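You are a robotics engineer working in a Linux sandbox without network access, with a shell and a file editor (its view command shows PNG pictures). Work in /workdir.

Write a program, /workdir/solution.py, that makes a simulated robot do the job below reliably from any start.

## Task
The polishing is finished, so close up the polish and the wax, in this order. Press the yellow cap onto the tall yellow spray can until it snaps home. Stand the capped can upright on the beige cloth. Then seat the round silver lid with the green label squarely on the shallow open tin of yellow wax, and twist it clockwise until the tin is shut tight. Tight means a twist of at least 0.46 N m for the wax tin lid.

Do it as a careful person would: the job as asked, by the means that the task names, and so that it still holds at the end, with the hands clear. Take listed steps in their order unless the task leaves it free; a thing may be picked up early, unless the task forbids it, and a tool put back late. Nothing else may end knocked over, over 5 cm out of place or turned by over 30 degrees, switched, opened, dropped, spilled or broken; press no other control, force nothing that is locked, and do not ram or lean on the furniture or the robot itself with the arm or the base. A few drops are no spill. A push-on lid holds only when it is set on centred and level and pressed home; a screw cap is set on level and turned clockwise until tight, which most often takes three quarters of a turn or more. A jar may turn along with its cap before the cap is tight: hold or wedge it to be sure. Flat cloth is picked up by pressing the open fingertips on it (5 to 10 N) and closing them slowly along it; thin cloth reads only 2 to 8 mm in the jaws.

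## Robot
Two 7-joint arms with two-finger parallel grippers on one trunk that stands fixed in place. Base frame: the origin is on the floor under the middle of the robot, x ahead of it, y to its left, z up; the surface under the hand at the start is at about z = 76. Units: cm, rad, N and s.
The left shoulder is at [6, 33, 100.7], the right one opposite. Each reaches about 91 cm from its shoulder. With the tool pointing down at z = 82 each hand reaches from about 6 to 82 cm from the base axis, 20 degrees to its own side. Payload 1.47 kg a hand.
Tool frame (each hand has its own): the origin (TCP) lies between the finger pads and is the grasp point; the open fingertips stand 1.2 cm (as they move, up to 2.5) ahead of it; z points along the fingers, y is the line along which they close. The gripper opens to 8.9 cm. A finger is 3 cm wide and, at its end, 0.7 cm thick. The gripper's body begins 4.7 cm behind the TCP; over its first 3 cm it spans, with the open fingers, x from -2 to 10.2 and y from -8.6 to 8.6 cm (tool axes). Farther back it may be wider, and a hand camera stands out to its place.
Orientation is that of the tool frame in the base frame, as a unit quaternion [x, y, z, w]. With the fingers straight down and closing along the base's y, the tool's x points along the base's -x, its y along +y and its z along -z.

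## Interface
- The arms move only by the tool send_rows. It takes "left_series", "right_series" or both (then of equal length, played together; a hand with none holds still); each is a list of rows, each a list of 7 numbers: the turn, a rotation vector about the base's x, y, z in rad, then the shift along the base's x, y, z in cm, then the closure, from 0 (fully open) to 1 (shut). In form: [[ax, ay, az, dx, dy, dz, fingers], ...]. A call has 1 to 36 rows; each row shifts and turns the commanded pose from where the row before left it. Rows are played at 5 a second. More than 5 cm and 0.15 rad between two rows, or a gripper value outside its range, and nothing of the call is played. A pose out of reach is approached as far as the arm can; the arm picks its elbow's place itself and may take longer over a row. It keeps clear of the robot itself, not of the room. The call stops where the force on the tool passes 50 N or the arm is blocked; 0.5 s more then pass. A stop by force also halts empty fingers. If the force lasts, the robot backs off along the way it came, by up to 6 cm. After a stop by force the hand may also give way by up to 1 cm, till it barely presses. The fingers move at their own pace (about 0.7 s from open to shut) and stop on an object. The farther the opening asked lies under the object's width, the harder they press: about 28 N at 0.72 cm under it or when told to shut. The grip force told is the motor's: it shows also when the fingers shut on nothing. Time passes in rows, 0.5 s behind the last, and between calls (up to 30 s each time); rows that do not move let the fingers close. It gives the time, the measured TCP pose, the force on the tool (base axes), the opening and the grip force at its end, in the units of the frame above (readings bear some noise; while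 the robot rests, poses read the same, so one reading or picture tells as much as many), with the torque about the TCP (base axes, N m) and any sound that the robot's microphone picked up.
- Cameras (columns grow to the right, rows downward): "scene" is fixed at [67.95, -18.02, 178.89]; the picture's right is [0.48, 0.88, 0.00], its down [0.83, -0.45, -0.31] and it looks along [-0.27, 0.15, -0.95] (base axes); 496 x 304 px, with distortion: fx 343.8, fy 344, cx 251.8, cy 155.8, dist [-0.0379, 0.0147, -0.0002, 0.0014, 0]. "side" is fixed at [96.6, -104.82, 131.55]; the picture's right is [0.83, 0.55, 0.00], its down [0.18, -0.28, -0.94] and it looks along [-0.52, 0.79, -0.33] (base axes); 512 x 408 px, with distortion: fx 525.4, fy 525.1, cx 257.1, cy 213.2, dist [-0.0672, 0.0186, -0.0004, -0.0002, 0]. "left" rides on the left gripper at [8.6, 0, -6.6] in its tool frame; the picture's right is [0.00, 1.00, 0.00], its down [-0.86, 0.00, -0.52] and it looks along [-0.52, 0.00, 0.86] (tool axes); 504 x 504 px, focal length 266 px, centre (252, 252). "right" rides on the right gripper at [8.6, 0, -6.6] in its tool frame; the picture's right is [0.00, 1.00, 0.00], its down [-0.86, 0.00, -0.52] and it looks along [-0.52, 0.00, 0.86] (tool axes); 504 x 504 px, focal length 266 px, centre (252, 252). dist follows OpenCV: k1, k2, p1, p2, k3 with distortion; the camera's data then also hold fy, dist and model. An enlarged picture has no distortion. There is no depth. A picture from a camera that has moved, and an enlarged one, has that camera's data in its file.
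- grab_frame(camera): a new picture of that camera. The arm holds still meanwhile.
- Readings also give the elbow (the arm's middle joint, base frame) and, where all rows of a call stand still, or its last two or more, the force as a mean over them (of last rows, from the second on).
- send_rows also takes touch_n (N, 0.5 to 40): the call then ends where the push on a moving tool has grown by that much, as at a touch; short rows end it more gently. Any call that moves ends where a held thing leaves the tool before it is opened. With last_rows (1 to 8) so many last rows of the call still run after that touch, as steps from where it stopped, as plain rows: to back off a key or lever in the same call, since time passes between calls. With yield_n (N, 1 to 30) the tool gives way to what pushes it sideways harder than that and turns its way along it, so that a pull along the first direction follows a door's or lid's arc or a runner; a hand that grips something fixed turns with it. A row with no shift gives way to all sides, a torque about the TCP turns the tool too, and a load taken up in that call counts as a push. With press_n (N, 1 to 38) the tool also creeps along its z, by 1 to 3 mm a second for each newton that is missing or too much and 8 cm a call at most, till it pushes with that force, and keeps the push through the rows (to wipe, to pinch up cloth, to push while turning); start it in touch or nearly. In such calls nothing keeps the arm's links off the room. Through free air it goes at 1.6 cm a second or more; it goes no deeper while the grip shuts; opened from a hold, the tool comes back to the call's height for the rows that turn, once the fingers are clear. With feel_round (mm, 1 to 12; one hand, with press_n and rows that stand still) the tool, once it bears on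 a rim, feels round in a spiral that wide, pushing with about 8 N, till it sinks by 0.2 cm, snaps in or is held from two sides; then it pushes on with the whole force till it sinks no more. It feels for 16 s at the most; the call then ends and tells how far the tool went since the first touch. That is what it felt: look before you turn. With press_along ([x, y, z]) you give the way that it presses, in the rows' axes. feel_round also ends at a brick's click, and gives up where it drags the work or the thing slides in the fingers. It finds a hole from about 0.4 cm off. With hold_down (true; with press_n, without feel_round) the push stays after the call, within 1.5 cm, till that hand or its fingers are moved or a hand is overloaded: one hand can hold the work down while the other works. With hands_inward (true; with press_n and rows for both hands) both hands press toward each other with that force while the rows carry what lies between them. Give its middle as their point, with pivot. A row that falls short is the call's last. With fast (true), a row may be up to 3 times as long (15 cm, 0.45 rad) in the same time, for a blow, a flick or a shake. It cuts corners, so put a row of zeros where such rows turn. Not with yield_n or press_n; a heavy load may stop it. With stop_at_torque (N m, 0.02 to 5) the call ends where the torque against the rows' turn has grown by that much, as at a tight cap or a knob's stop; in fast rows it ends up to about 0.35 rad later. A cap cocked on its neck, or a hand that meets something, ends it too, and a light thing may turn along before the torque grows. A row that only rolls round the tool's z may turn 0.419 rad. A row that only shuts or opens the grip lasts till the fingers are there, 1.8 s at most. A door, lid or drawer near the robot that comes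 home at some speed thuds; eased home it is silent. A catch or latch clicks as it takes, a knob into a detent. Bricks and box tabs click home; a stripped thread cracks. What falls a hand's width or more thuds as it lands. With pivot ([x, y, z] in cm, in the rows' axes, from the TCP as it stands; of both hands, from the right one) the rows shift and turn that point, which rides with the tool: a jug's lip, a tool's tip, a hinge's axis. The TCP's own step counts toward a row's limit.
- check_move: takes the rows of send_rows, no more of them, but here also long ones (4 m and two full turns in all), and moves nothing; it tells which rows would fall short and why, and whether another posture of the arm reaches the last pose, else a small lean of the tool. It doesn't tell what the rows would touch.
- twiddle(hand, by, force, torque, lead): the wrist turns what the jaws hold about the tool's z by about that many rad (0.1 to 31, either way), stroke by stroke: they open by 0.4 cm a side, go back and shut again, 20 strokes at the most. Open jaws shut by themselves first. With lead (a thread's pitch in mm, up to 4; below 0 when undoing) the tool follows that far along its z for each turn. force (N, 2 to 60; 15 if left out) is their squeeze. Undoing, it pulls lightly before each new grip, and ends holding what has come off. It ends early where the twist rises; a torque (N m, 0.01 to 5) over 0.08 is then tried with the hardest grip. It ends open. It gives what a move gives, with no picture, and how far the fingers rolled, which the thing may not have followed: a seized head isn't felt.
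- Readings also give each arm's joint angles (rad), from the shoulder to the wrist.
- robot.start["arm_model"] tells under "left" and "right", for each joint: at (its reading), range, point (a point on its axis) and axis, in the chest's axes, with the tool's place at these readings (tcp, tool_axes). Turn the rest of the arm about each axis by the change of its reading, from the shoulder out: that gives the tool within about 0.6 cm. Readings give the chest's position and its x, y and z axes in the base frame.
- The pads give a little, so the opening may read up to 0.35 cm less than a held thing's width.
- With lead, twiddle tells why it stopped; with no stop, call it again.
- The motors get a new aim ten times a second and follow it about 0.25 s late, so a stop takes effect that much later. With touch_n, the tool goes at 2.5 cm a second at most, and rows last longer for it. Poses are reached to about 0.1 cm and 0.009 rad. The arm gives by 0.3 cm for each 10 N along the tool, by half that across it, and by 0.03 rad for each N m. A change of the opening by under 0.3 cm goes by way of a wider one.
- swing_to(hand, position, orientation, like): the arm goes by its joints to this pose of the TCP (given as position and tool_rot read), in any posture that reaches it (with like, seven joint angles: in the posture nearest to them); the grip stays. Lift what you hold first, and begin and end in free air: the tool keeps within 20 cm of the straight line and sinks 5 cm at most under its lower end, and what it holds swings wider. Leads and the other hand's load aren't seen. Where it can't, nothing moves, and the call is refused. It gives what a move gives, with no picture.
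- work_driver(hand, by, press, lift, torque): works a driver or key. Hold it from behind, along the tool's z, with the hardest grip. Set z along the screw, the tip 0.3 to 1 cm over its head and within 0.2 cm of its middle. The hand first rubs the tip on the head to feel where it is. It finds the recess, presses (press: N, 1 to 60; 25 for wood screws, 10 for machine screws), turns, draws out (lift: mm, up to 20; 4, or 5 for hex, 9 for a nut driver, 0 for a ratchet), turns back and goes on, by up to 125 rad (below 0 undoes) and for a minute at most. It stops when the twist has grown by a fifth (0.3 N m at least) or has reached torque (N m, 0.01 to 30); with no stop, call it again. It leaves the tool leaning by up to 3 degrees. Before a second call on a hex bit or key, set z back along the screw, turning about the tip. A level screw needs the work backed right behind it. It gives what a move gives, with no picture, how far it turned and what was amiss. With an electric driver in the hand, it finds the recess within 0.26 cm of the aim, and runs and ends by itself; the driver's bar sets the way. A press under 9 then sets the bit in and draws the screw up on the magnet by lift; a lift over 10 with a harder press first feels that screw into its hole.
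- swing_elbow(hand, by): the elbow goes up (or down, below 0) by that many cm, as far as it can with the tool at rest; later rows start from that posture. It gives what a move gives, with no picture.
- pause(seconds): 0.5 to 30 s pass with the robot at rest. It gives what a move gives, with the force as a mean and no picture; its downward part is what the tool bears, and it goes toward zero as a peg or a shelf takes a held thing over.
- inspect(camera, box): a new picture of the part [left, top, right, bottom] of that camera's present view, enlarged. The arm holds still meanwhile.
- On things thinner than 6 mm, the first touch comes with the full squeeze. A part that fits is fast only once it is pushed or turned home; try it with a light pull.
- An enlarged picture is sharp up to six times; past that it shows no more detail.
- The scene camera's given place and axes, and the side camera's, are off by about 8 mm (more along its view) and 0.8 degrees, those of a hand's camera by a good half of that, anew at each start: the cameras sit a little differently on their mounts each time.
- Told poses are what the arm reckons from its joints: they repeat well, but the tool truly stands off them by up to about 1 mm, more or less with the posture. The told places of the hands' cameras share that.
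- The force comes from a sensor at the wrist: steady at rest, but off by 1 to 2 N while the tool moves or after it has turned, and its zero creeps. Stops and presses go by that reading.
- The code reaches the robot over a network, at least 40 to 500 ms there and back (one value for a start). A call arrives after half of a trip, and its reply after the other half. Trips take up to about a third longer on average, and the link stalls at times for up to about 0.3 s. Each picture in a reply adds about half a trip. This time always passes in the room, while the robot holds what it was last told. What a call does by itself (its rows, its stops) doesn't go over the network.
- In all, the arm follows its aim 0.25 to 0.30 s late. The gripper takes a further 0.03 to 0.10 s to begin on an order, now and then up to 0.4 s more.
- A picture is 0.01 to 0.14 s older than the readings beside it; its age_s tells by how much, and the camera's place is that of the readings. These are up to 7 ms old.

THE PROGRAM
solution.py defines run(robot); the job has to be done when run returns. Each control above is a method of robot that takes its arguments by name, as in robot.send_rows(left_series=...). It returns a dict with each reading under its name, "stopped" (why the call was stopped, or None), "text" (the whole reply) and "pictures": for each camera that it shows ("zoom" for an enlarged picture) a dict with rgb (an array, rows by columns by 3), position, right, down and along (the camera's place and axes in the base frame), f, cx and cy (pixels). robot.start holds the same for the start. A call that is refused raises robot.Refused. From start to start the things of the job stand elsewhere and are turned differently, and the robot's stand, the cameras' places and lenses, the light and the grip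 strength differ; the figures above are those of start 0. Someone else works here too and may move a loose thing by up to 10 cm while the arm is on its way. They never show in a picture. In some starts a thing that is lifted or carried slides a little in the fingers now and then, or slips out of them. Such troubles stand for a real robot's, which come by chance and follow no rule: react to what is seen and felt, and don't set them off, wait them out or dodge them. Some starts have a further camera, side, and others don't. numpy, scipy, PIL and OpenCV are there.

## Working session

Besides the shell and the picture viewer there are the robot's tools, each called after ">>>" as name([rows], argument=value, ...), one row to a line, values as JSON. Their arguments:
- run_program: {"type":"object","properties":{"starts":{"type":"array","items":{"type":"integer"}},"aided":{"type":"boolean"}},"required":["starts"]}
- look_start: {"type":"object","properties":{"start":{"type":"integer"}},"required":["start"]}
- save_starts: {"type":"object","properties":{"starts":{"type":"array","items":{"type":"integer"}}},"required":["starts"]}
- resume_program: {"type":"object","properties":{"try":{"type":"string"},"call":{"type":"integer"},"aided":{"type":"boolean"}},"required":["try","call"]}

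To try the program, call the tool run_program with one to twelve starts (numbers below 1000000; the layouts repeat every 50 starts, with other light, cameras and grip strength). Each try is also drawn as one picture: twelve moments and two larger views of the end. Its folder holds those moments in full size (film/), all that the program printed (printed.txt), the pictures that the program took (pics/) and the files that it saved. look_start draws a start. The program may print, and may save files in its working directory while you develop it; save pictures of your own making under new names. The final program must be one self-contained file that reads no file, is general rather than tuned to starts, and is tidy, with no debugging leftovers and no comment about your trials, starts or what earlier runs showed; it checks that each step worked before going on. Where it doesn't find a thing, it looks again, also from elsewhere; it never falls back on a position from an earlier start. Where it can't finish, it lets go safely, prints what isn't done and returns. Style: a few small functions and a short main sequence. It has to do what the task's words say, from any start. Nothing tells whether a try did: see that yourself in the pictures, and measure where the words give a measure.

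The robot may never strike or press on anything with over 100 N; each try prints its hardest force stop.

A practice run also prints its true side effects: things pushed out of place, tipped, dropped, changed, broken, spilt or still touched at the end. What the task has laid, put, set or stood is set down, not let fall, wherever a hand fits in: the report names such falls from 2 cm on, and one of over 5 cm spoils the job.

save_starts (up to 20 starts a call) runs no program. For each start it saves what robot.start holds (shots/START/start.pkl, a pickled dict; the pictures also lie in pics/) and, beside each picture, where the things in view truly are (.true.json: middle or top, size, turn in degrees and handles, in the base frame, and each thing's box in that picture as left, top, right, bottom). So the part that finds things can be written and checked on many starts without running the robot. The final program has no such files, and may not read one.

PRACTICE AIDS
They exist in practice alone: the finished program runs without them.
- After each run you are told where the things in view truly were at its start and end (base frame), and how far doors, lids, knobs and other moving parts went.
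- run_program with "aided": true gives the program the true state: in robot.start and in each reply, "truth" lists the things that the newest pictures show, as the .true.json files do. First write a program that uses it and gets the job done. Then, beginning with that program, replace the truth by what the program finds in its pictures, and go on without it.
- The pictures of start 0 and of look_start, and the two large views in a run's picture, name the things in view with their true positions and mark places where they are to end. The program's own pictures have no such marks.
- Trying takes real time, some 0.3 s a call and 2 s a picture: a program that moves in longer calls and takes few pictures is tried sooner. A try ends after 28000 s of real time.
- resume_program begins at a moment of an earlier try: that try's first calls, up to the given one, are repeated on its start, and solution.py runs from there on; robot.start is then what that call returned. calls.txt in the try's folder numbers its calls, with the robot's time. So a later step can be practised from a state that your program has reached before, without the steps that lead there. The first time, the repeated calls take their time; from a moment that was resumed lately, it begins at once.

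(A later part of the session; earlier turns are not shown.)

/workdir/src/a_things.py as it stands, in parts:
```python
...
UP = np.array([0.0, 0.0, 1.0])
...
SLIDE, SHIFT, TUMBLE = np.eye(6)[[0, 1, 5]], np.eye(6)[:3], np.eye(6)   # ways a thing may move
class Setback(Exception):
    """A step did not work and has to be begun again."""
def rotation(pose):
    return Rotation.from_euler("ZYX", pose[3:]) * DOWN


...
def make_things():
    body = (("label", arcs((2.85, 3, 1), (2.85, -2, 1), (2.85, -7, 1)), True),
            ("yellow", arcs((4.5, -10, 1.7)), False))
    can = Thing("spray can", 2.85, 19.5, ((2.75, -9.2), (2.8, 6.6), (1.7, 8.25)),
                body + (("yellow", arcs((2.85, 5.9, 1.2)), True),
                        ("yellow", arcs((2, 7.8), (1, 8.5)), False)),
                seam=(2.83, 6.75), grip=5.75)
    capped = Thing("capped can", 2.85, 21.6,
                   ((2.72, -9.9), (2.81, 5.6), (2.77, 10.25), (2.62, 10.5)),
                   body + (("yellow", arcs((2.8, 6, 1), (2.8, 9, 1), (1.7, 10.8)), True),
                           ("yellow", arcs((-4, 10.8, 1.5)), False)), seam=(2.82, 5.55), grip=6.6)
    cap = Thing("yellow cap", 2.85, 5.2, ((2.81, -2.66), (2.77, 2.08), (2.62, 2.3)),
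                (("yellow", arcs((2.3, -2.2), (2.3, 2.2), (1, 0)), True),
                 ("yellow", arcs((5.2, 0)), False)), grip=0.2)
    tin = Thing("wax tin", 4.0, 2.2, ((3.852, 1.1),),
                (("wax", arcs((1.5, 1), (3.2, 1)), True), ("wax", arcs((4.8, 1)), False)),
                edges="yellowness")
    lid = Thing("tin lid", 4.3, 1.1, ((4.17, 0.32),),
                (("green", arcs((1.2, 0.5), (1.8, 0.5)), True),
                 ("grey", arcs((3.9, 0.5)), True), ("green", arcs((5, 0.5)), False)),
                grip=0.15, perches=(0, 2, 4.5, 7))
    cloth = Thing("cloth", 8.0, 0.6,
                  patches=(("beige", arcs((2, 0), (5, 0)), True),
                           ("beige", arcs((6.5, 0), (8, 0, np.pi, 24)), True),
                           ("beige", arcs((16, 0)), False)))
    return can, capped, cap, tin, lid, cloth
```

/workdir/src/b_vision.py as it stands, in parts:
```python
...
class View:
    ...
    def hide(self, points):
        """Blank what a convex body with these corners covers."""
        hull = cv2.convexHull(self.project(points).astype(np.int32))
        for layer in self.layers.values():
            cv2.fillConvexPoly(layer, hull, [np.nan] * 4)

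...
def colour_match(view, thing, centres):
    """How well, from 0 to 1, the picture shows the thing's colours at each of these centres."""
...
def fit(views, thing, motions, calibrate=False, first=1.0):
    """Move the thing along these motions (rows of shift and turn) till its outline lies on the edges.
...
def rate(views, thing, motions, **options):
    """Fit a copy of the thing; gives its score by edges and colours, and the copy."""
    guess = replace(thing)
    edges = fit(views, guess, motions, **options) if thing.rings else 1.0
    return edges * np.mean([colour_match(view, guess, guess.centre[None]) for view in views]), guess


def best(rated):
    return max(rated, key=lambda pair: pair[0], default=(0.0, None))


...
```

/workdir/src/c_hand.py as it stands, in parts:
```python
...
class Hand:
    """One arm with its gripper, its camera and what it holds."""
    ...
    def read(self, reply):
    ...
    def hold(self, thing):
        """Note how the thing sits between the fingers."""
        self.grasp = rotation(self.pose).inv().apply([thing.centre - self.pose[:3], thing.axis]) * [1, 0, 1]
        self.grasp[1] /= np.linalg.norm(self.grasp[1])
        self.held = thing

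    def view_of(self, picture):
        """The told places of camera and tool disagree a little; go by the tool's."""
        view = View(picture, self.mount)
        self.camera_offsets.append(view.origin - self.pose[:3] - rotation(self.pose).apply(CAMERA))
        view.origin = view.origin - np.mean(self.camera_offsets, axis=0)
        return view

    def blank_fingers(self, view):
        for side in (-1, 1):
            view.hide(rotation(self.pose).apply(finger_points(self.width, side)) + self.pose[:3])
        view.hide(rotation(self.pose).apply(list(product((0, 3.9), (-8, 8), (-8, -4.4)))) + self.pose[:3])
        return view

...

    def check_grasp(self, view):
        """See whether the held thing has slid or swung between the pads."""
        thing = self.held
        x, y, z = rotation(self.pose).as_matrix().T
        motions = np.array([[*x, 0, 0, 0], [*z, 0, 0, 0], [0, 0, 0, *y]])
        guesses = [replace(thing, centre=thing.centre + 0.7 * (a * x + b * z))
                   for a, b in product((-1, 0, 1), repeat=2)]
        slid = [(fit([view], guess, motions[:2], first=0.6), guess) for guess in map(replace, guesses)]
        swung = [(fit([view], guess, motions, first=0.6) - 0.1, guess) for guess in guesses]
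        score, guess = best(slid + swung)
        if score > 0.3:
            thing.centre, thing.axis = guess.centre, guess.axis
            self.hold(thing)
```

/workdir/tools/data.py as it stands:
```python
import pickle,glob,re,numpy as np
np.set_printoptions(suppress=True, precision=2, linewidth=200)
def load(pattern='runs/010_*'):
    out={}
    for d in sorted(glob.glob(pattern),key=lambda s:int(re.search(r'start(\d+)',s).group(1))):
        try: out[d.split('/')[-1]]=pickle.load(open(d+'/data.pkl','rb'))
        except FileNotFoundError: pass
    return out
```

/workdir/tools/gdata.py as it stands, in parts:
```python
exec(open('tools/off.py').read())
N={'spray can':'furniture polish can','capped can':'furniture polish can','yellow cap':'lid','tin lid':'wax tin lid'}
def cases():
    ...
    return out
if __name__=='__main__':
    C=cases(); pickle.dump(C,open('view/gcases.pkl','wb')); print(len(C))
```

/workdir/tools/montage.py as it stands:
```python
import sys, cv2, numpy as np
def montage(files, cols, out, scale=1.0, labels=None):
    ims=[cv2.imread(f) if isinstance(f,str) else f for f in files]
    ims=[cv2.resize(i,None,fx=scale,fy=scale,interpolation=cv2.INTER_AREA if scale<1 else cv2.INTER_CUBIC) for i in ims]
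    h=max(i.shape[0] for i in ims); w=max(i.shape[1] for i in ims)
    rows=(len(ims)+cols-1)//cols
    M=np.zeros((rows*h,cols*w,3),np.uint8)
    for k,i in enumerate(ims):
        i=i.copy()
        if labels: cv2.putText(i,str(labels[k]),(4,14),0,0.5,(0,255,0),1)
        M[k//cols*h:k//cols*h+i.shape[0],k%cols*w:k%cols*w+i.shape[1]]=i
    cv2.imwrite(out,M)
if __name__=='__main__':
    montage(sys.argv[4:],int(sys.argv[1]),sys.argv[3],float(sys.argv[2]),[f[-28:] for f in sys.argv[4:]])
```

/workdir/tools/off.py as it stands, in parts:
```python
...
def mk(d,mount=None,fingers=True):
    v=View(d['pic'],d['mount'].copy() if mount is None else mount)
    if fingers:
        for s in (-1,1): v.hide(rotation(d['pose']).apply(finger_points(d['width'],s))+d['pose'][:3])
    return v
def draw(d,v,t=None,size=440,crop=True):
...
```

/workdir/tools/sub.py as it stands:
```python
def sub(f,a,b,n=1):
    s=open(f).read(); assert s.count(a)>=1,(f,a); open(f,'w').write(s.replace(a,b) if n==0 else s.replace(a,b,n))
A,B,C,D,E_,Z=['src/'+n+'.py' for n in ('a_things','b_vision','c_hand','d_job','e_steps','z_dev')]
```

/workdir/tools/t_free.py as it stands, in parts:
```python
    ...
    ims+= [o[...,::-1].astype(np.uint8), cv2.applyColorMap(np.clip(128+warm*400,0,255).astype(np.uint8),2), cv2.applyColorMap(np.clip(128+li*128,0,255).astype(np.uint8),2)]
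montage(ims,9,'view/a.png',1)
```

View /workdir/view/inhand.png

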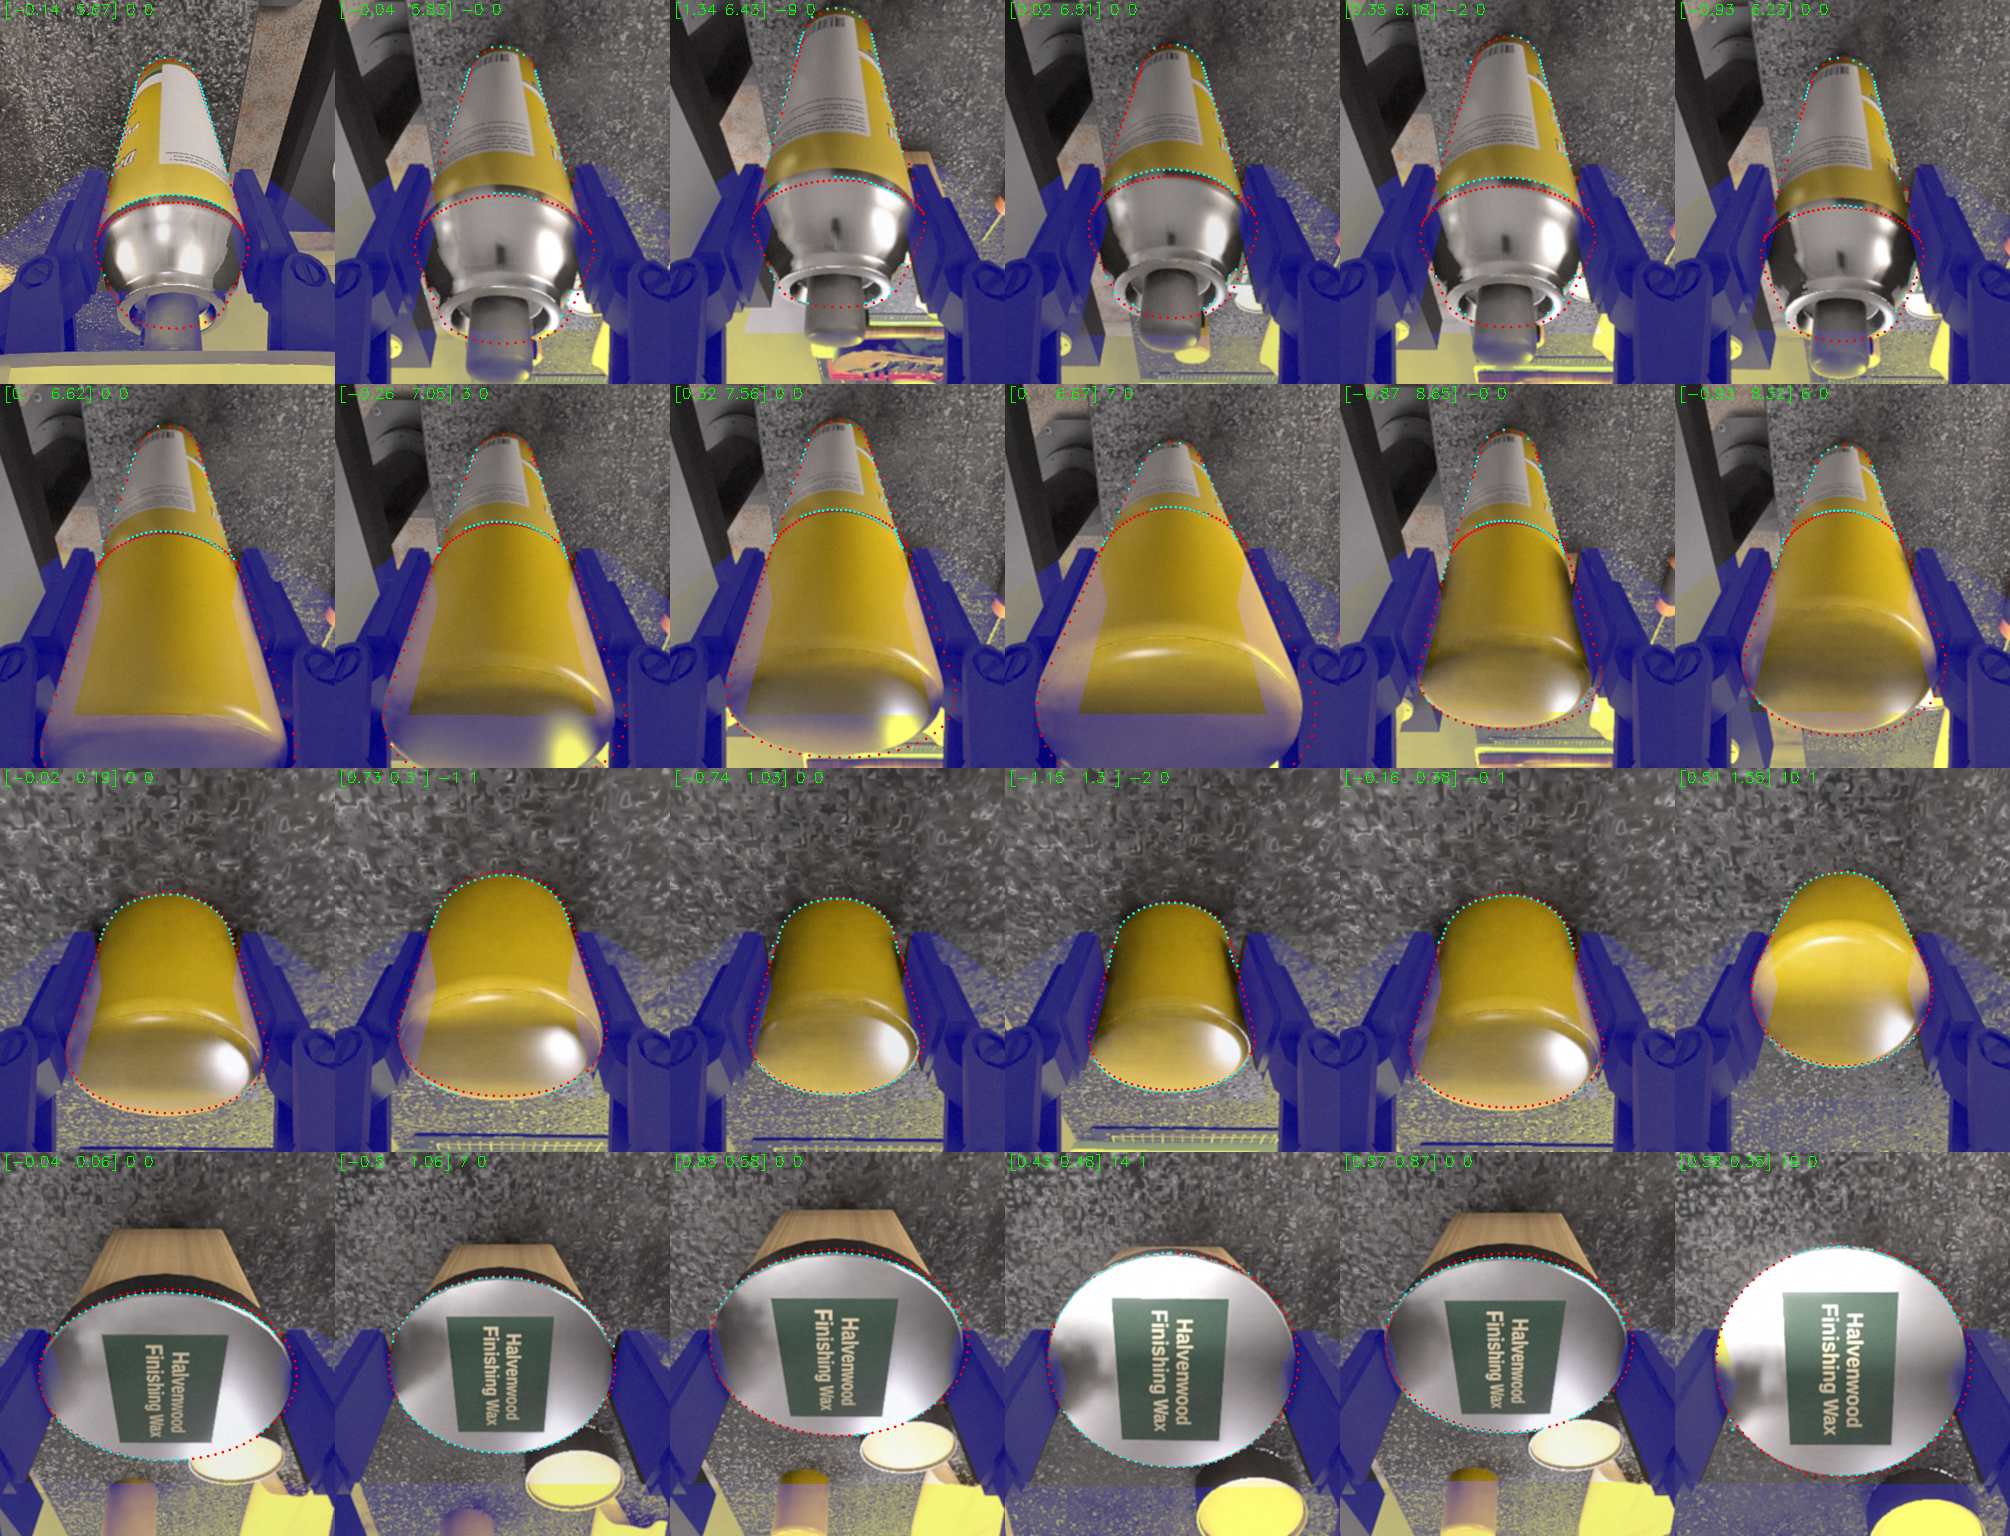

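```bash
cd /workdir && cat > tools/gtest.py <<'E'
exec(open('tools/off.py').read())
from multiprocessing import Pool
C=pickle.load(open('view/gcases.pkl','rb'))
T={t.name:t for t in make_things()}
T['spray can'].seam=(2.83,6.55)
def one(c):
    d=c['d']; v=mk(d,fingers=False); R=rotation(d['pose']); P=d['pose'][:3]
    v.hide(R.apply(list(product((0, 3.9), (-8, 8), (-8, -4.5)))) + P)
    t=T[c['name']]; thing=replace(t,centre=P+R.apply([0,0,t.grip]),axis=R.apply([0,0,-1]))
    x,y,z=R.as_matrix().T
    motions=np.array([[*x,0,0,0],[*z,0,0,0],[*y,0,0,0],[0,0,0,*y]])
    t0=time.time()
    kept=rate([v],thing,np.c_[v.axes.T[:2],np.zeros((2,3))],first=0.25)
    shifts=np.mgrid[-2:2.1:0.25,-0.5:3.1:0.25].reshape(2,-1).T@[x,z]
    gs=[]
    for turn in np.arange(-0.6,0.61,0.15):
        s=Rotation.from_rotvec(turn*y)
        g=replace(thing,axis=s.apply(thing.axis))
        for depth in (0,1,2):
            cs=P+s.apply(thing.centre-P)+depth*z+np.outer(np.linspace(-2.5,2.5,21),x)
            w=colour_match(v,g,cs)**4+1e-9
            g.centre=w@cs/w.sum()
            gs.append(rate([v],g,motions))
    b=best(gs)
    def ds(g):
        o=R.inv().apply(g.centre-P); a=R.inv().apply(g.axis); return np.array([o[0],o[2]-t.grip,np.degrees(np.arctan2(a[0],-a[2]))])
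    true=np.array([c['off'][0],c['off'][2]-t.grip,c['turn']])
    return c['name'],c['id'],true,c['tilt'],kept[0],ds(kept[1]),b[0],ds(b[1]),time.time()-t0
if __name__=='__main__':
    cv2.setNumThreads(1)
    res=Pool(2).map(one,[c for c in C if len(sys.argv)<2 or sys.argv[1] in c['name']])
    pickle.dump(res,open('view/gres.pkl','wb'))
    f=lambda a:' '.join(f'{x:.1f}' for x in a)
    for r in sorted(res,key=lambda r:(r[0],np.hypot(*r[2][:2])+abs(r[2][2])/10+r[3]/10)):
        print(r[0][:3],r[1],f(r[2]),r[3],f'| {r[4]:.2f} {np.hypot(*r[5][:2]):.1f} | {r[6]:.2f}',f(r[7]-r[2]))
    print(np.mean([r[8] for r in res]))
E
export OMP_NUM_THREADS=1; time python3 tools/gtest.py
```

```text
cap 013s2p76 0.0 0.0 0.2 0 | 0.46 0.0 | 0.58 0.0 0.3 -1.1
cap 013s1p76 -0.0 0.0 -0.1 0 | 0.44 0.0 | 0.59 -0.2 0.4 0.3
cap 012s7p63 -0.0 -0.0 0.0 0 | 0.36 0.1 | 0.50 0.0 0.3 -0.5
cap 012s7p65 -0.0 -0.1 0.0 0 | 0.61 0.1 | 0.74 -0.1 0.3 0.6
cap 011s9p59 0.0 0.1 0.1 0 | 0.70 0.0 | 0.80 -0.2 0.4 1.0
cap 012s7p64 -0.1 -0.0 0.0 0 | 0.66 0.1 | 0.81 0.1 0.3 -0.9
cap 012s4p56 0.1 -0.0 0.1 0 | 0.48 0.1 | 0.73 -0.0 0.4 -0.7
cap 012s1p45 0.1 -0.1 0.0 0 | 0.52 0.0 | 0.72 -0.3 0.3 0.5
cap 012s1p44 0.1 -0.0 -0.1 0 | 0.50 0.1 | 0.67 -0.1 0.4 -0.8
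cap 012s1p47 0.1 -0.0 0.0 0 | 0.58 0.1 | 0.75 -0.3 0.3 0.5
cap 013s1p97 0.0 0.1 -0.1 0 | 0.35 0.2 | 0.60 -0.2 0.4 0.7
cap 012s4p57 0.1 -0.0 0.1 0 | 0.59 0.1 | 0.80 -0.1 0.4 -0.4
cap 012s4p58 0.1 -0.0 -0.0 0 | 0.55 0.2 | 0.78 -0.0 0.4 -0.8
cap 012s1p46 0.1 -0.1 0.0 0 | 0.54 0.1 | 0.73 -0.3 0.4 0.6
cap 012s1p55 -0.0 -0.1 0.4 0 | 0.53 0.0 | 0.73 -0.2 0.4 0.6
cap 011s9p41 0.1 0.1 -0.3 0 | 0.72 0.1 | 0.81 -0.0 0.5 -0.9
cap 011s9p50 0.0 0.2 0.2 0 | 0.69 0.1 | 0.81 -0.2 0.3 0.8
cap 011s9p51 0.1 0.1 0.0 1 | 0.59 0.1 | 0.78 -0.3 0.4 1.1
cap 011s9p42 0.2 0.1 -0.5 0 | 0.65 0.1 | 0.76 -0.3 0.4 1.1
cap 013s1p98 0.1 0.1 -1.1 1 | 0.46 0.2 | 0.63 -0.1 0.4 0.9
cap 013s1p90 -0.1 0.2 -0.5 1 | 0.62 0.0 | 0.75 -0.2 -0.1 2.6
cap 013s2p90 0.1 0.5 -0.1 0 | 0.32 0.0 | 0.52 -0.5 0.4 2.8
cap 013s1p99 0.0 0.1 -2.4 2 | 0.40 0.2 | 0.63 -0.0 0.4 1.4
cap 013s2p91 0.0 0.6 0.0 0 | 0.38 0.0 | 0.49 0.0 0.3 -1.2
cap 013s2p92 -0.0 0.7 0.0 0 | 0.37 0.1 | 0.57 0.0 0.3 -1.1
cap 013s2p82 -0.2 0.7 0.0 0 | 0.38 0.3 | 0.47 0.0 0.4 -1.1
cap 013s2p79 0.0 0.1 7.3 0 | 0.09 0.1 | 0.44 -0.1 0.2 0.0
cap 013s2p77 -0.3 0.4 3.0 0 | 0.20 0.0 | 0.45 -0.2 0.3 0.2
cap 013s2p78 0.3 1.0 0.1 0 | 0.32 0.2 | 0.43 -0.4 0.3 2.4
cap 013s1p82 -0.8 0.8 0.3 0 | 0.21 0.0 | 0.51 -0.1 0.6 -1.4
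cap 013s1p80 1.1 0.4 0.0 0 | 0.20 1.1 | 0.38 -0.9 0.4 6.3
cap 013s1p81 -0.0 0.9 -3.2 0 | 0.21 0.3 | 0.46 -0.1 0.6 -1.5
cap 013s1p77 -0.8 1.1 -0.2 0 | 0.14 0.1 | 0.45 -0.1 0.7 -2.0
cap 013s1p79 1.1 0.0 -3.6 0 | 0.41 0.7 | 0.57 0.1 0.4 -0.8
cap 013s1p78 -0.7 1.9 -0.1 0 | 0.11 0.1 | 0.34 -0.1 0.6 -1.8
cap 013s2p80 -0.9 2.1 -0.2 0 | 0.15 0.1 | 0.26 -0.9 1.1 2.3
cap 013s2p81 -0.9 1.7 6.2 0 | 0.10 0.1 | 0.40 -0.3 0.1 2.1
spr 013s4p27 0.0 0.1 -0.1 0 | 0.33 0.1 | 0.49 -0.1 0.4 -1.0
spr 012s7p30 -0.0 -0.0 -0.3 0 | 0.62 0.1 | 0.59 -0.0 0.1 -0.8
spr 013s1p27 0.0 0.1 -0.2 0 | 0.34 0.1 | 0.40 -0.1 0.2 1.0
spr 013s7p21 -0.0 -0.1 0.2 0 | 0.63 0.0 | 0.72 0.0 0.1 -0.8
spr 013s7p27 0.0 0.1 0.1 0 | 0.39 0.2 | 0.48 0.0 0.2 -0.3
spr 013s2p27 -0.0 0.1 -0.1 0 | 0.26 0.1 | 0.27 0.2 1.5 -8.8
spr 012s4p21 0.0 -0.1 0.2 0 | 0.48 0.2 | 0.61 -0.1 -0.0 -1.0
spr 013s2p21 -0.1 -0.1 0.0 0 | 0.66 0.1 | 0.68 0.1 0.1 -0.7
spr 013s4p21 0.1 -0.1 0.2 0 | 0.53 0.1 | 0.54 -0.1 -0.0 -0.7
spr 012s1p21 0.0 -0.0 -0.4 1 | 0.51 0.1 | 0.61 0.0 -0.1 -0.3
spr 013s1p21 -0.1 -0.2 0.1 0 | 0.50 0.2 | 0.68 0.2 -0.1 -0.8
spr 011s9p21 0.2 -0.1 -0.1 0 | 0.52 0.2 | 0.64 -0.0 -0.1 -2.0
spr 013s1p33 -0.5 0.3 0.0 0 | 0.18 0.0 | 0.39 -0.1 0.4 -0.7
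spr 013s7p33 0.6 -0.0 -0.2 0 | 0.48 0.6 | 0.36 0.1 -0.1 0.9
spr 013s2p29 0.0 0.8 0.2 0 | 0.14 0.6 | 0.30 -0.1 0.3 -0.3
spr 013s2p30 0.4 0.4 -2.3 0 | 0.21 0.4 | 0.27 -0.1 -0.1 1.7
spr 013s7p31 -0.9 0.6 -0.0 0 | 0.13 0.0 | 0.47 -0.0 0.4 -1.0
spr 013s2p31 -0.9 0.5 0.2 0 | 0.12 0.1 | 0.36 -0.1 0.4 -1.1
spr 013s2p32 -0.0 0.3 -9.6 0 | 0.02 0.4 | 0.41 -0.1 0.5 -1.7
spr 013s7p29 0.7 1.3 0.2 0 | 0.00 0.1 | 0.41 -1.3 0.4 8.3
spr 012s2p21 -0.0 1.6 0.0 0 | 0.00 0.0 | 0.47 -0.0 -0.3 1.7
spr 013s7p30 0.4 0.7 -8.2 0 | 0.17 0.1 | 0.46 0.0 0.4 -0.8
spr 013s1p29 -0.9 1.4 0.1 0 | 0.08 0.5 | 0.36 0.0 0.1 0.0
spr 013s1p31 -1.0 1.3 -0.0 0 | 0.08 0.2 | 0.38 -0.0 0.3 -0.8
spr 013s2p33 0.6 1.6 0.0 0 | 0.00 0.7 | 0.32 -1.3 0.2 7.8
spr 013s7p28 1.3 1.1 -4.5 0 | 0.00 0.3 | 0.33 -0.1 0.9 -3.2
spr 013s2p28 1.3 0.7 -8.7 0 | 0.08 0.3 | 0.34 0.0 0.5 -1.6
spr 013s1p28 -1.1 1.4 7.3 0 | 0.00 0.0 | 0.36 -0.5 0.9 -0.1
spr 011s0p21 -1.2 2.1 0.3 1 | 0.06 0.7 | 0.40 0.1 -0.0 -0.2
spr 013s1p30 -2.2 1.0 16.4 0 | 0.00 0.3 | 0.33 -0.5 0.8 -0.6
spr 012s7p23 -2.0 0.5 -0.5 22 | 0.00 0.4 | 0.35 -0.8 0.1 25.7
spr 012s7p22 -2.1 0.9 0.1 22 | 0.00 0.0 | 0.25 -1.0 0.7 24.5
spr 012s7p21 -2.1 1.3 0.0 22 | 0.00 0.2 | 0.25 -0.9 0.7 23.0
spr 013s1p32 -2.9 0.9 21.7 0 | 0.00 0.1 | 0.29 -0.9 0.5 3.8
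spr 013s7p32 -2.9 0.9 21.9 0 | 0.00 0.2 | 0.27 -0.7 0.7 1.0
tin 013s2p51 -0.0 -0.1 0.2 0 | 0.13 0.1 | 0.29 -0.4 2.8 -23.2
tin 012s1p72 0.0 0.1 0.7 0 | 0.33 0.0 | 0.41 -0.2 0.0 0.5
tin 013s7p51 -0.0 -0.1 0.0 1 | 0.14 0.1 | 0.36 0.6 0.9 96.6
tin 013s2p109 0.1 -0.0 -0.1 1 | 0.62 0.1 | 0.65 -0.2 0.0 0.5
tin 013s1p51 -0.1 -0.2 -0.2 1 | 0.26 0.3 | 0.31 0.1 0.1 6.4
tin 013s1p52 0.2 0.1 2.5 0 | 0.21 0.2 | 0.37 -0.1 0.1 0.6
tin 013s7p53 -0.6 0.4 -0.0 1 | 0.06 0.0 | 0.22 0.2 1.9 -23.4
tin 013s2p55 0.6 0.7 0.1 0 | 0.04 0.3 | 0.38 -0.1 0.0 0.1
tin 013s2p53 0.8 0.4 0.1 0 | 0.04 0.3 | 0.34 -0.1 0.1 0.2
tin 013s1p53 0.8 0.7 0.1 0 | 0.06 0.2 | 0.51 -0.1 -0.0 0.4
tin 013s2p57 -1.0 0.8 0.0 0 | 0.09 0.1 | 0.24 -0.1 0.1 0.3
tin 013s2p52 -0.5 0.9 7.3 0 | 0.17 0.2 | 0.41 -0.1 0.1 0.5
tin 012s7p82 0.7 1.1 0.3 5 | 0.02 0.1 | 0.31 -0.4 0.3 5.6
tin 013s7p52 -0.9 0.2 -8.5 1 | 0.01 0.3 | 0.07 -0.7 2.1 -14.0
tin 013s2p54 0.4 0.3 13.8 1 | 0.11 0.3 | 0.52 -0.1 0.1 0.4
tin 013s1p54 -0.1 0.6 -6.8 10 | 0.14 0.2 | 0.27 -0.5 1.3 7.9
tin 013s2p56 0.6 0.2 18.8 0 | 0.11 0.1 | 0.51 -0.1 0.1 0.4
tin 012s7p83 2.1 -3.3 0.7 2 | 0.10 0.1 | 0.17 -1.0 2.6 -15.3
tin 012s4p75 1.2 -3.3 -0.1 12 | 0.00 0.4 | 0.20 -1.6 2.1 -22.3
tin 012s4p127 0.2 -3.4 -10.6 3 | 0.00 0.0 | 0.00 -1.9 2.7 49.7
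tin 012s4p87 1.4 -3.3 -8.3 4 | 0.00 0.5 | 0.27 -0.7 1.7 -7.4
tin 012s4p88 1.4 -3.3 -8.2 5 | 0.01 0.4 | 0.37 -0.3 0.6 2.3
tin 012s4p165 -0.0 -3.2 -14.9 3 | 0.00 0.5 | 0.00 -1.5 2.7 60.2
tin 013s1p55 0.5 0.4 0.2 47 | 0.02 0.1 | 0.05 -0.8 0.5 -17.9
tin 012s1p73 1.1 -2.3 0.2 32 | 0.21 0.4 | 0.84 -0.1 -0.0 31.9
tin 012s1p74 1.1 -2.3 -0.2 33 | 0.21 0.4 | 0.79 -0.1 -0.0 32.7
tin 013s1p57 1.0 3.8 0.9 51 | 0.00 0.5 | 0.01 1.8 -3.4 11.1
tin 013s1p56 -0.6 3.7 13.0 52 | 0.00 0.3 | 0.02 4.0 -3.4 5.6
yel 013s2p39 -0.0 -0.0 0.2 0 | 0.56 0.1 | 0.59 -0.1 -0.0 -1.1
yel 012s1p33 0.0 -0.0 -0.1 0 | 0.81 0.1 | 0.87 -0.2 0.1 -0.8
yel 012s1p35 0.1 0.0 -0.1 0 | 0.69 0.1 | 0.77 -0.2 0.0 0.1
yel 013s1p39 0.0 0.1 -0.2 0 | 0.66 0.0 | 0.67 -0.1 0.1 -0.9
yel 012s7p55 -0.0 -0.1 0.3 0 | 0.69 0.1 | 0.74 -0.0 0.1 1.4
yel 012s1p34 0.1 0.0 -0.2 0 | 0.71 0.0 | 0.77 -0.1 0.1 0.3
yel 012s1p36 0.1 -0.0 -0.2 0 | 0.73 0.1 | 0.79 -0.2 0.1 1.3
yel 011s9p33 -0.0 -0.1 -0.4 0 | 0.61 0.1 | 0.63 -0.1 0.0 0.0
yel 013s7p39 -0.0 0.1 -0.2 0 | 0.59 0.0 | 0.70 -0.1 0.0 -1.7
yel 013s2p69 0.1 -0.1 0.2 0 | 0.62 0.0 | 0.65 -0.1 0.1 0.2
yel 013s2p70 0.1 -0.1 0.1 0 | 0.64 0.1 | 0.66 -0.2 0.1 1.0
yel 013s1p70 0.0 -0.1 0.2 0 | 0.75 0.1 | 0.75 -0.1 0.1 1.0
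yel 013s1p69 -0.0 -0.1 0.2 0 | 0.88 0.0 | 0.84 -0.0 0.1 -1.0
yel 012s4p33 0.0 -0.1 -0.3 0 | 0.72 0.1 | 0.74 -0.1 0.1 -0.5
yel 012s4p35 -0.1 -0.1 -0.2 0 | 0.74 0.0 | 0.74 0.0 0.2 -0.8
yel 012s2p33 0.1 -0.1 -0.1 0 | 0.54 0.1 | 0.64 0.0 0.0 -0.8
yel 012s7p42 0.1 -0.0 -0.1 1 | 0.63 0.0 | 0.65 -0.1 0.1 0.4
yel 013s7p41 0.0 0.2 -0.0 0 | 0.53 0.1 | 0.66 -0.1 0.0 -1.2
yel 012s4p48 0.1 -0.1 0.1 1 | 0.78 0.0 | 0.78 -0.1 0.1 0.1
yel 012s4p34 -0.1 -0.2 -0.3 0 | 0.80 0.0 | 0.83 0.1 0.2 -0.4
yel 012s7p43 -0.1 -0.1 0.0 1 | 0.65 0.1 | 0.67 -0.0 0.1 -1.1
yel 012s4p47 -0.2 -0.1 -0.1 1 | 0.76 0.1 | 0.84 0.1 0.2 0.9
yel 013s2p43 -0.2 0.2 -0.1 1 | 0.36 0.2 | 0.66 -0.1 -0.0 -1.3
yel 013s2p45 -0.1 0.5 -0.1 0 | 0.35 0.5 | 0.63 -0.1 0.0 -0.2
yel 013s1p43 0.4 0.6 -0.1 0 | 0.42 0.7 | 0.72 -0.1 0.0 -1.3
yel 013s1p41 0.8 0.1 0.2 0 | 0.44 0.8 | 0.62 -0.1 0.0 -0.9
yel 013s2p40 0.7 0.1 -1.2 1 | 0.35 0.6 | 0.59 -0.1 -0.0 0.0
yel 013s2p41 -0.7 0.8 0.2 0 | 0.22 0.3 | 0.59 -0.1 0.0 0.7
yel 013s7p44 0.7 0.7 -3.6 0 | 0.37 1.1 | 0.67 -0.0 0.0 0.9
yel 013s7p42 1.0 0.7 5.2 0 | 0.30 0.0 | 0.78 -0.0 0.0 0.2
yel 013s1p40 0.5 0.7 -8.4 0 | 0.48 0.8 | 0.64 -0.1 0.0 -0.9
yel 013s2p42 -1.1 1.1 -1.5 0 | 0.21 0.6 | 0.53 -0.0 -0.0 2.3
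yel 013s7p45 -0.3 1.8 0.0 0 | 0.29 0.2 | 0.55 -0.0 0.0 0.4
yel 013s7p43 0.1 2.0 0.0 0 | 0.25 0.1 | 0.63 -0.1 -0.0 0.6
yel 013s7p40 -0.3 0.2 18.0 0 | 0.18 0.2 | 0.88 -0.0 0.1 0.0
yel 013s1p45 -0.8 2.1 0.2 0 | 0.27 0.2 | 0.66 -0.0 0.0 -0.4
yel 013s1p44 -0.5 0.8 15.1 0 | 0.39 0.3 | 0.76 0.0 0.1 -1.1
yel 013s2p44 0.5 1.4 10.0 1 | 0.32 0.7 | 0.72 -0.0 -0.0 -0.4
yel 013s1p42 -1.1 2.1 4.6 0 | 0.35 0.0 | 0.67 -0.1 0.0 -2.6
0.7780280765012014
real	0m58.481s
user	1m49.226s
sys	0m0.275s
```

```bash
cd /workdir && python3 - <<'E'
import sys; sys.path.insert(0,'tools')
from sub import *
sub(A,'seam=(2.83, 6.75)','seam=(2.83, 6.5)')
s=open(C).read(); i=s.index('    def check_grasp')
s=s[:i]+'''    def check_grasp(self, view):
        """See whether the held thing has slid or swung between the pads."""
        thing, tcp = self.held, self.pose[:3]
        x, y, z = rotation(self.pose).as_matrix().T
        guesses = [replace(thing)]
        for angle, depth in product(np.linspace(-0.6, 0.6, 9), (0, 1, 2)):
            offset, axis = Rotation.from_rotvec(angle * y).apply([thing.centre - tcp, thing.axis])
            centres = tcp + offset + depth * z + np.outer(np.linspace(-2.5, 2.5, 21), x)
            weights = colour_match(view, replace(thing, axis=axis), centres) ** 4 + 1e-9
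            guesses.append(replace(thing, axis=axis, centre=np.average(centres, 0, weights)))
        scores = [fit([view], guess, np.vstack([SHIFT, [0, 0, 0, *y]]), first=0.7)
                  * colour_match(view, guess, guess.centre[None])[0] ** POWER for guess in guesses]
        scores[0] = 1.2 * scores[0] + 0.05
        _, guess = best(zip(scores, guesses))
        if np.linalg.norm(guess.centre - thing.centre) > 0.35 + 0.03 * thing.height or guess.axis @ thing.axis < 0.996:
            thing.centre, thing.axis = guess.centre, guess.axis
            self.hold(thing)
            raise Setback(f"the {thing.name} slid in the fingers")


'''
s=s.replace('''        view.hide(rotation(self.pose).apply(list(product((0, 3.9), (-8, 8), (-8, -4.4)))) + self.pose[:3])
''','').replace('''self.camera_offsets, axis=0)
''','''self.camera_offsets, axis=0)
        view.hide(rotation(self.pose).apply(list(product((0, 3.9), (-8, 8), (-8, -4.5)))) + self.pose[:3])
''')
open(C,'w').write(s)
E
cat > tools/gtest.py <<'E'
exec(open('tools/off.py').read())
from multiprocessing import Pool
C=pickle.load(open('view/gcases.pkl','rb'))
T={t.name:t for t in make_things()}
POWER=float(sys.argv[1])
def one(c):
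    d=c['d']; v=mk(d,fingers=False); R=rotation(d['pose']); P=d['pose'][:3]
    v.hide(R.apply(list(product((0, 3.9), (-8, 8), (-8, -4.5)))) + P)
    t=T[c['name']]; thing=replace(t,centre=P+R.apply([0,0,t.grip]),axis=R.apply([0,0,-1]))
    h=Hand(Fake,'right',[]); h.pose=d['pose']; h.hold(thing)
    try: h.check_grasp(v); slid=False
    except Setback: slid=True
    o,a=h.grasp; est=np.array([o[0],o[2]-t.grip,np.degrees(np.arctan2(a[0],-a[2]))])
    true=np.array([c['off'][0],c['off'][2]-t.grip,c['turn']])
    return c['name'],c['id'],true,c['tilt'],slid,est
if __name__=='__main__':
    cv2.setNumThreads(1)
    res=Pool(2).map(one,[c for c in C if abs(c['off'][2]-T[c['name']].grip)<2.2 and (len(sys.argv)<3 or sys.argv[2] in c['name'])])
    f=lambda a:' '.join(f'{x:.1f}' for x in a); ok=0
    for r in sorted(res,key=lambda r:(r[0],np.hypot(*r[2][:2])+abs(r[2][2])/10+r[3]/10)):
        e=r[5]-r[2]; tol=1.0 if 'can' in r[0] else 0.3
        if np.hypot(*e[:2])>tol or abs(abs(e[2])-r[3])>4: print(r[0][:3],r[1],f(r[2]),r[3],r[4],'err',f(e))
        else: ok+=1
    print(ok,len(res))
E
export OMP_NUM_THREADS=1; for p in 0 0.5; do python3 tools/gtest.py $p; done
```

```text
cap 013s1p80 1.1 0.4 0.0 0 True err -0.9 1.8 -2.1
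cap 013s1p77 -0.8 1.1 -0.2 0 False err 0.8 -1.1 0.2
cap 013s1p78 -0.7 1.9 -0.1 0 True err 0.9 -0.9 -1.8
cap 013s2p80 -0.9 2.1 -0.2 0 False err 0.9 -2.1 0.2
spr 013s2p31 -0.9 0.5 0.2 0 False err 0.9 -0.5 -0.2
spr 012s7p22 -2.1 0.9 0.1 22 True err -2.0 -0.4 36.4
spr 012s7p21 -2.1 1.3 0.0 22 True err -1.9 -0.4 35.7
tin 012s7p82 0.7 1.1 0.3 5 True err 0.1 -0.4 1.3
tin 013s1p54 -0.1 0.6 -6.8 10 True err 0.1 -0.8 4.7
tin 013s1p55 0.5 0.4 0.2 47 True err -0.3 -0.1 4.1
119 129
cap 013s1p80 1.1 0.4 0.0 0 True err -0.9 1.8 -2.1
cap 013s2p81 -0.9 1.7 6.2 0 True err -0.7 -0.1 6.6
spr 013s1p32 -2.9 0.9 21.7 0 True err -1.1 0.4 5.3
tin 013s7p53 -0.6 0.4 -0.0 1 True err 0.2 0.2 5.2
tin 012s7p82 0.7 1.1 0.3 5 True err 0.1 -0.4 1.3
tin 013s7p52 -0.9 0.2 -8.5 1 True err -0.2 0.4 -2.7
tin 013s1p54 -0.1 0.6 -6.8 10 True err 0.1 -0.8 4.7
tin 013s1p55 0.5 0.4 0.2 47 True err -0.3 -0.1 4.1
121 129
```

```bash
cd /workdir && sed -i 's/\[0\] \*\* POWER/[0] ** 0.5/' src/c_hand.py && cat > /tmp/g.py <<'E'
exec(open('tools/off.py').read())
T={t.name:t for t in make_things()}
ims=[];lab=[]
for r,p in (('013_start2',97),('012_start1',60),('013_start1',104),('013_start2',75),('012_start1',26)):
    D=pickle.load(open(f'runs/{r}/data.pkl','rb'))
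    ds=D[p-3:p+1]; vs=[mk(d) for d in ds]; n='capped can' if p>30 else 'spray can'
    c=np.array(ds[-1]['truth']['furniture polish can']['centre'])+(1.1*UP if p>30 else 0)
    t=replace(T[n],centre=c); e=fit(vs,t,TUMBLE)
    print(r,p,t.centre-c,round(e,2),[np.round([colour_match(v,replace(t,patches=[q]),t.centre[None])[0] for v in vs],2) for q in t.patches])
    if p in (97,60,26):
        for d,v in zip(ds,vs): ims.append(draw(d,v,t,440)); lab.append(f'{r} {p}')
montage(ims,4,'view/a.png',1.0,lab)
E
python3 /tmp/g.py
```

```text
013_start2 97 [ 0.07  0.09 -0.  ] 0.38 [array([1.  , 0.84, 1.  , 0.97]), array([1., 1., 1., 1.]), array([0.89, 0.77, 0.98, 0.93]), array([1., 1., 1., 1.])]
012_start1 60 [ 0.   -0.11 -0.06] 0.34 [array([1.  , 0.95, 1.  , 1.  ]), array([1., 1., 1., 1.]), array([0.86, 0.79, 1.  , 0.92]), array([1., 1., 1., 1.])]
013_start1 104 [-0.08 -0.04 -0.17] 0.33 [array([1.  , 0.97, 1.  , 0.99]), array([1., 1., 1., 1.]), array([0.92, 0.83, 0.95, 0.92]), array([1., 1., 1., 1.])]
013_start2 75 [-0.04  0.    0.08] 0.57 [array([0.74, 0.59, 0.96, 0.94]), array([1., 1., 1., 1.]), array([1., 1., 1., 1.]), array([1., 1., 1., 1.])]
012_start1 26 [-0.04 -0.02  0.2 ] 0.52 [array([0.93, 0.7 , 1.  , 1.  ]), array([1., 1., 1., 1.]), array([0.83, 0.75, 0.83, 0.78]), array([1., 1., 1., 1.])]
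```

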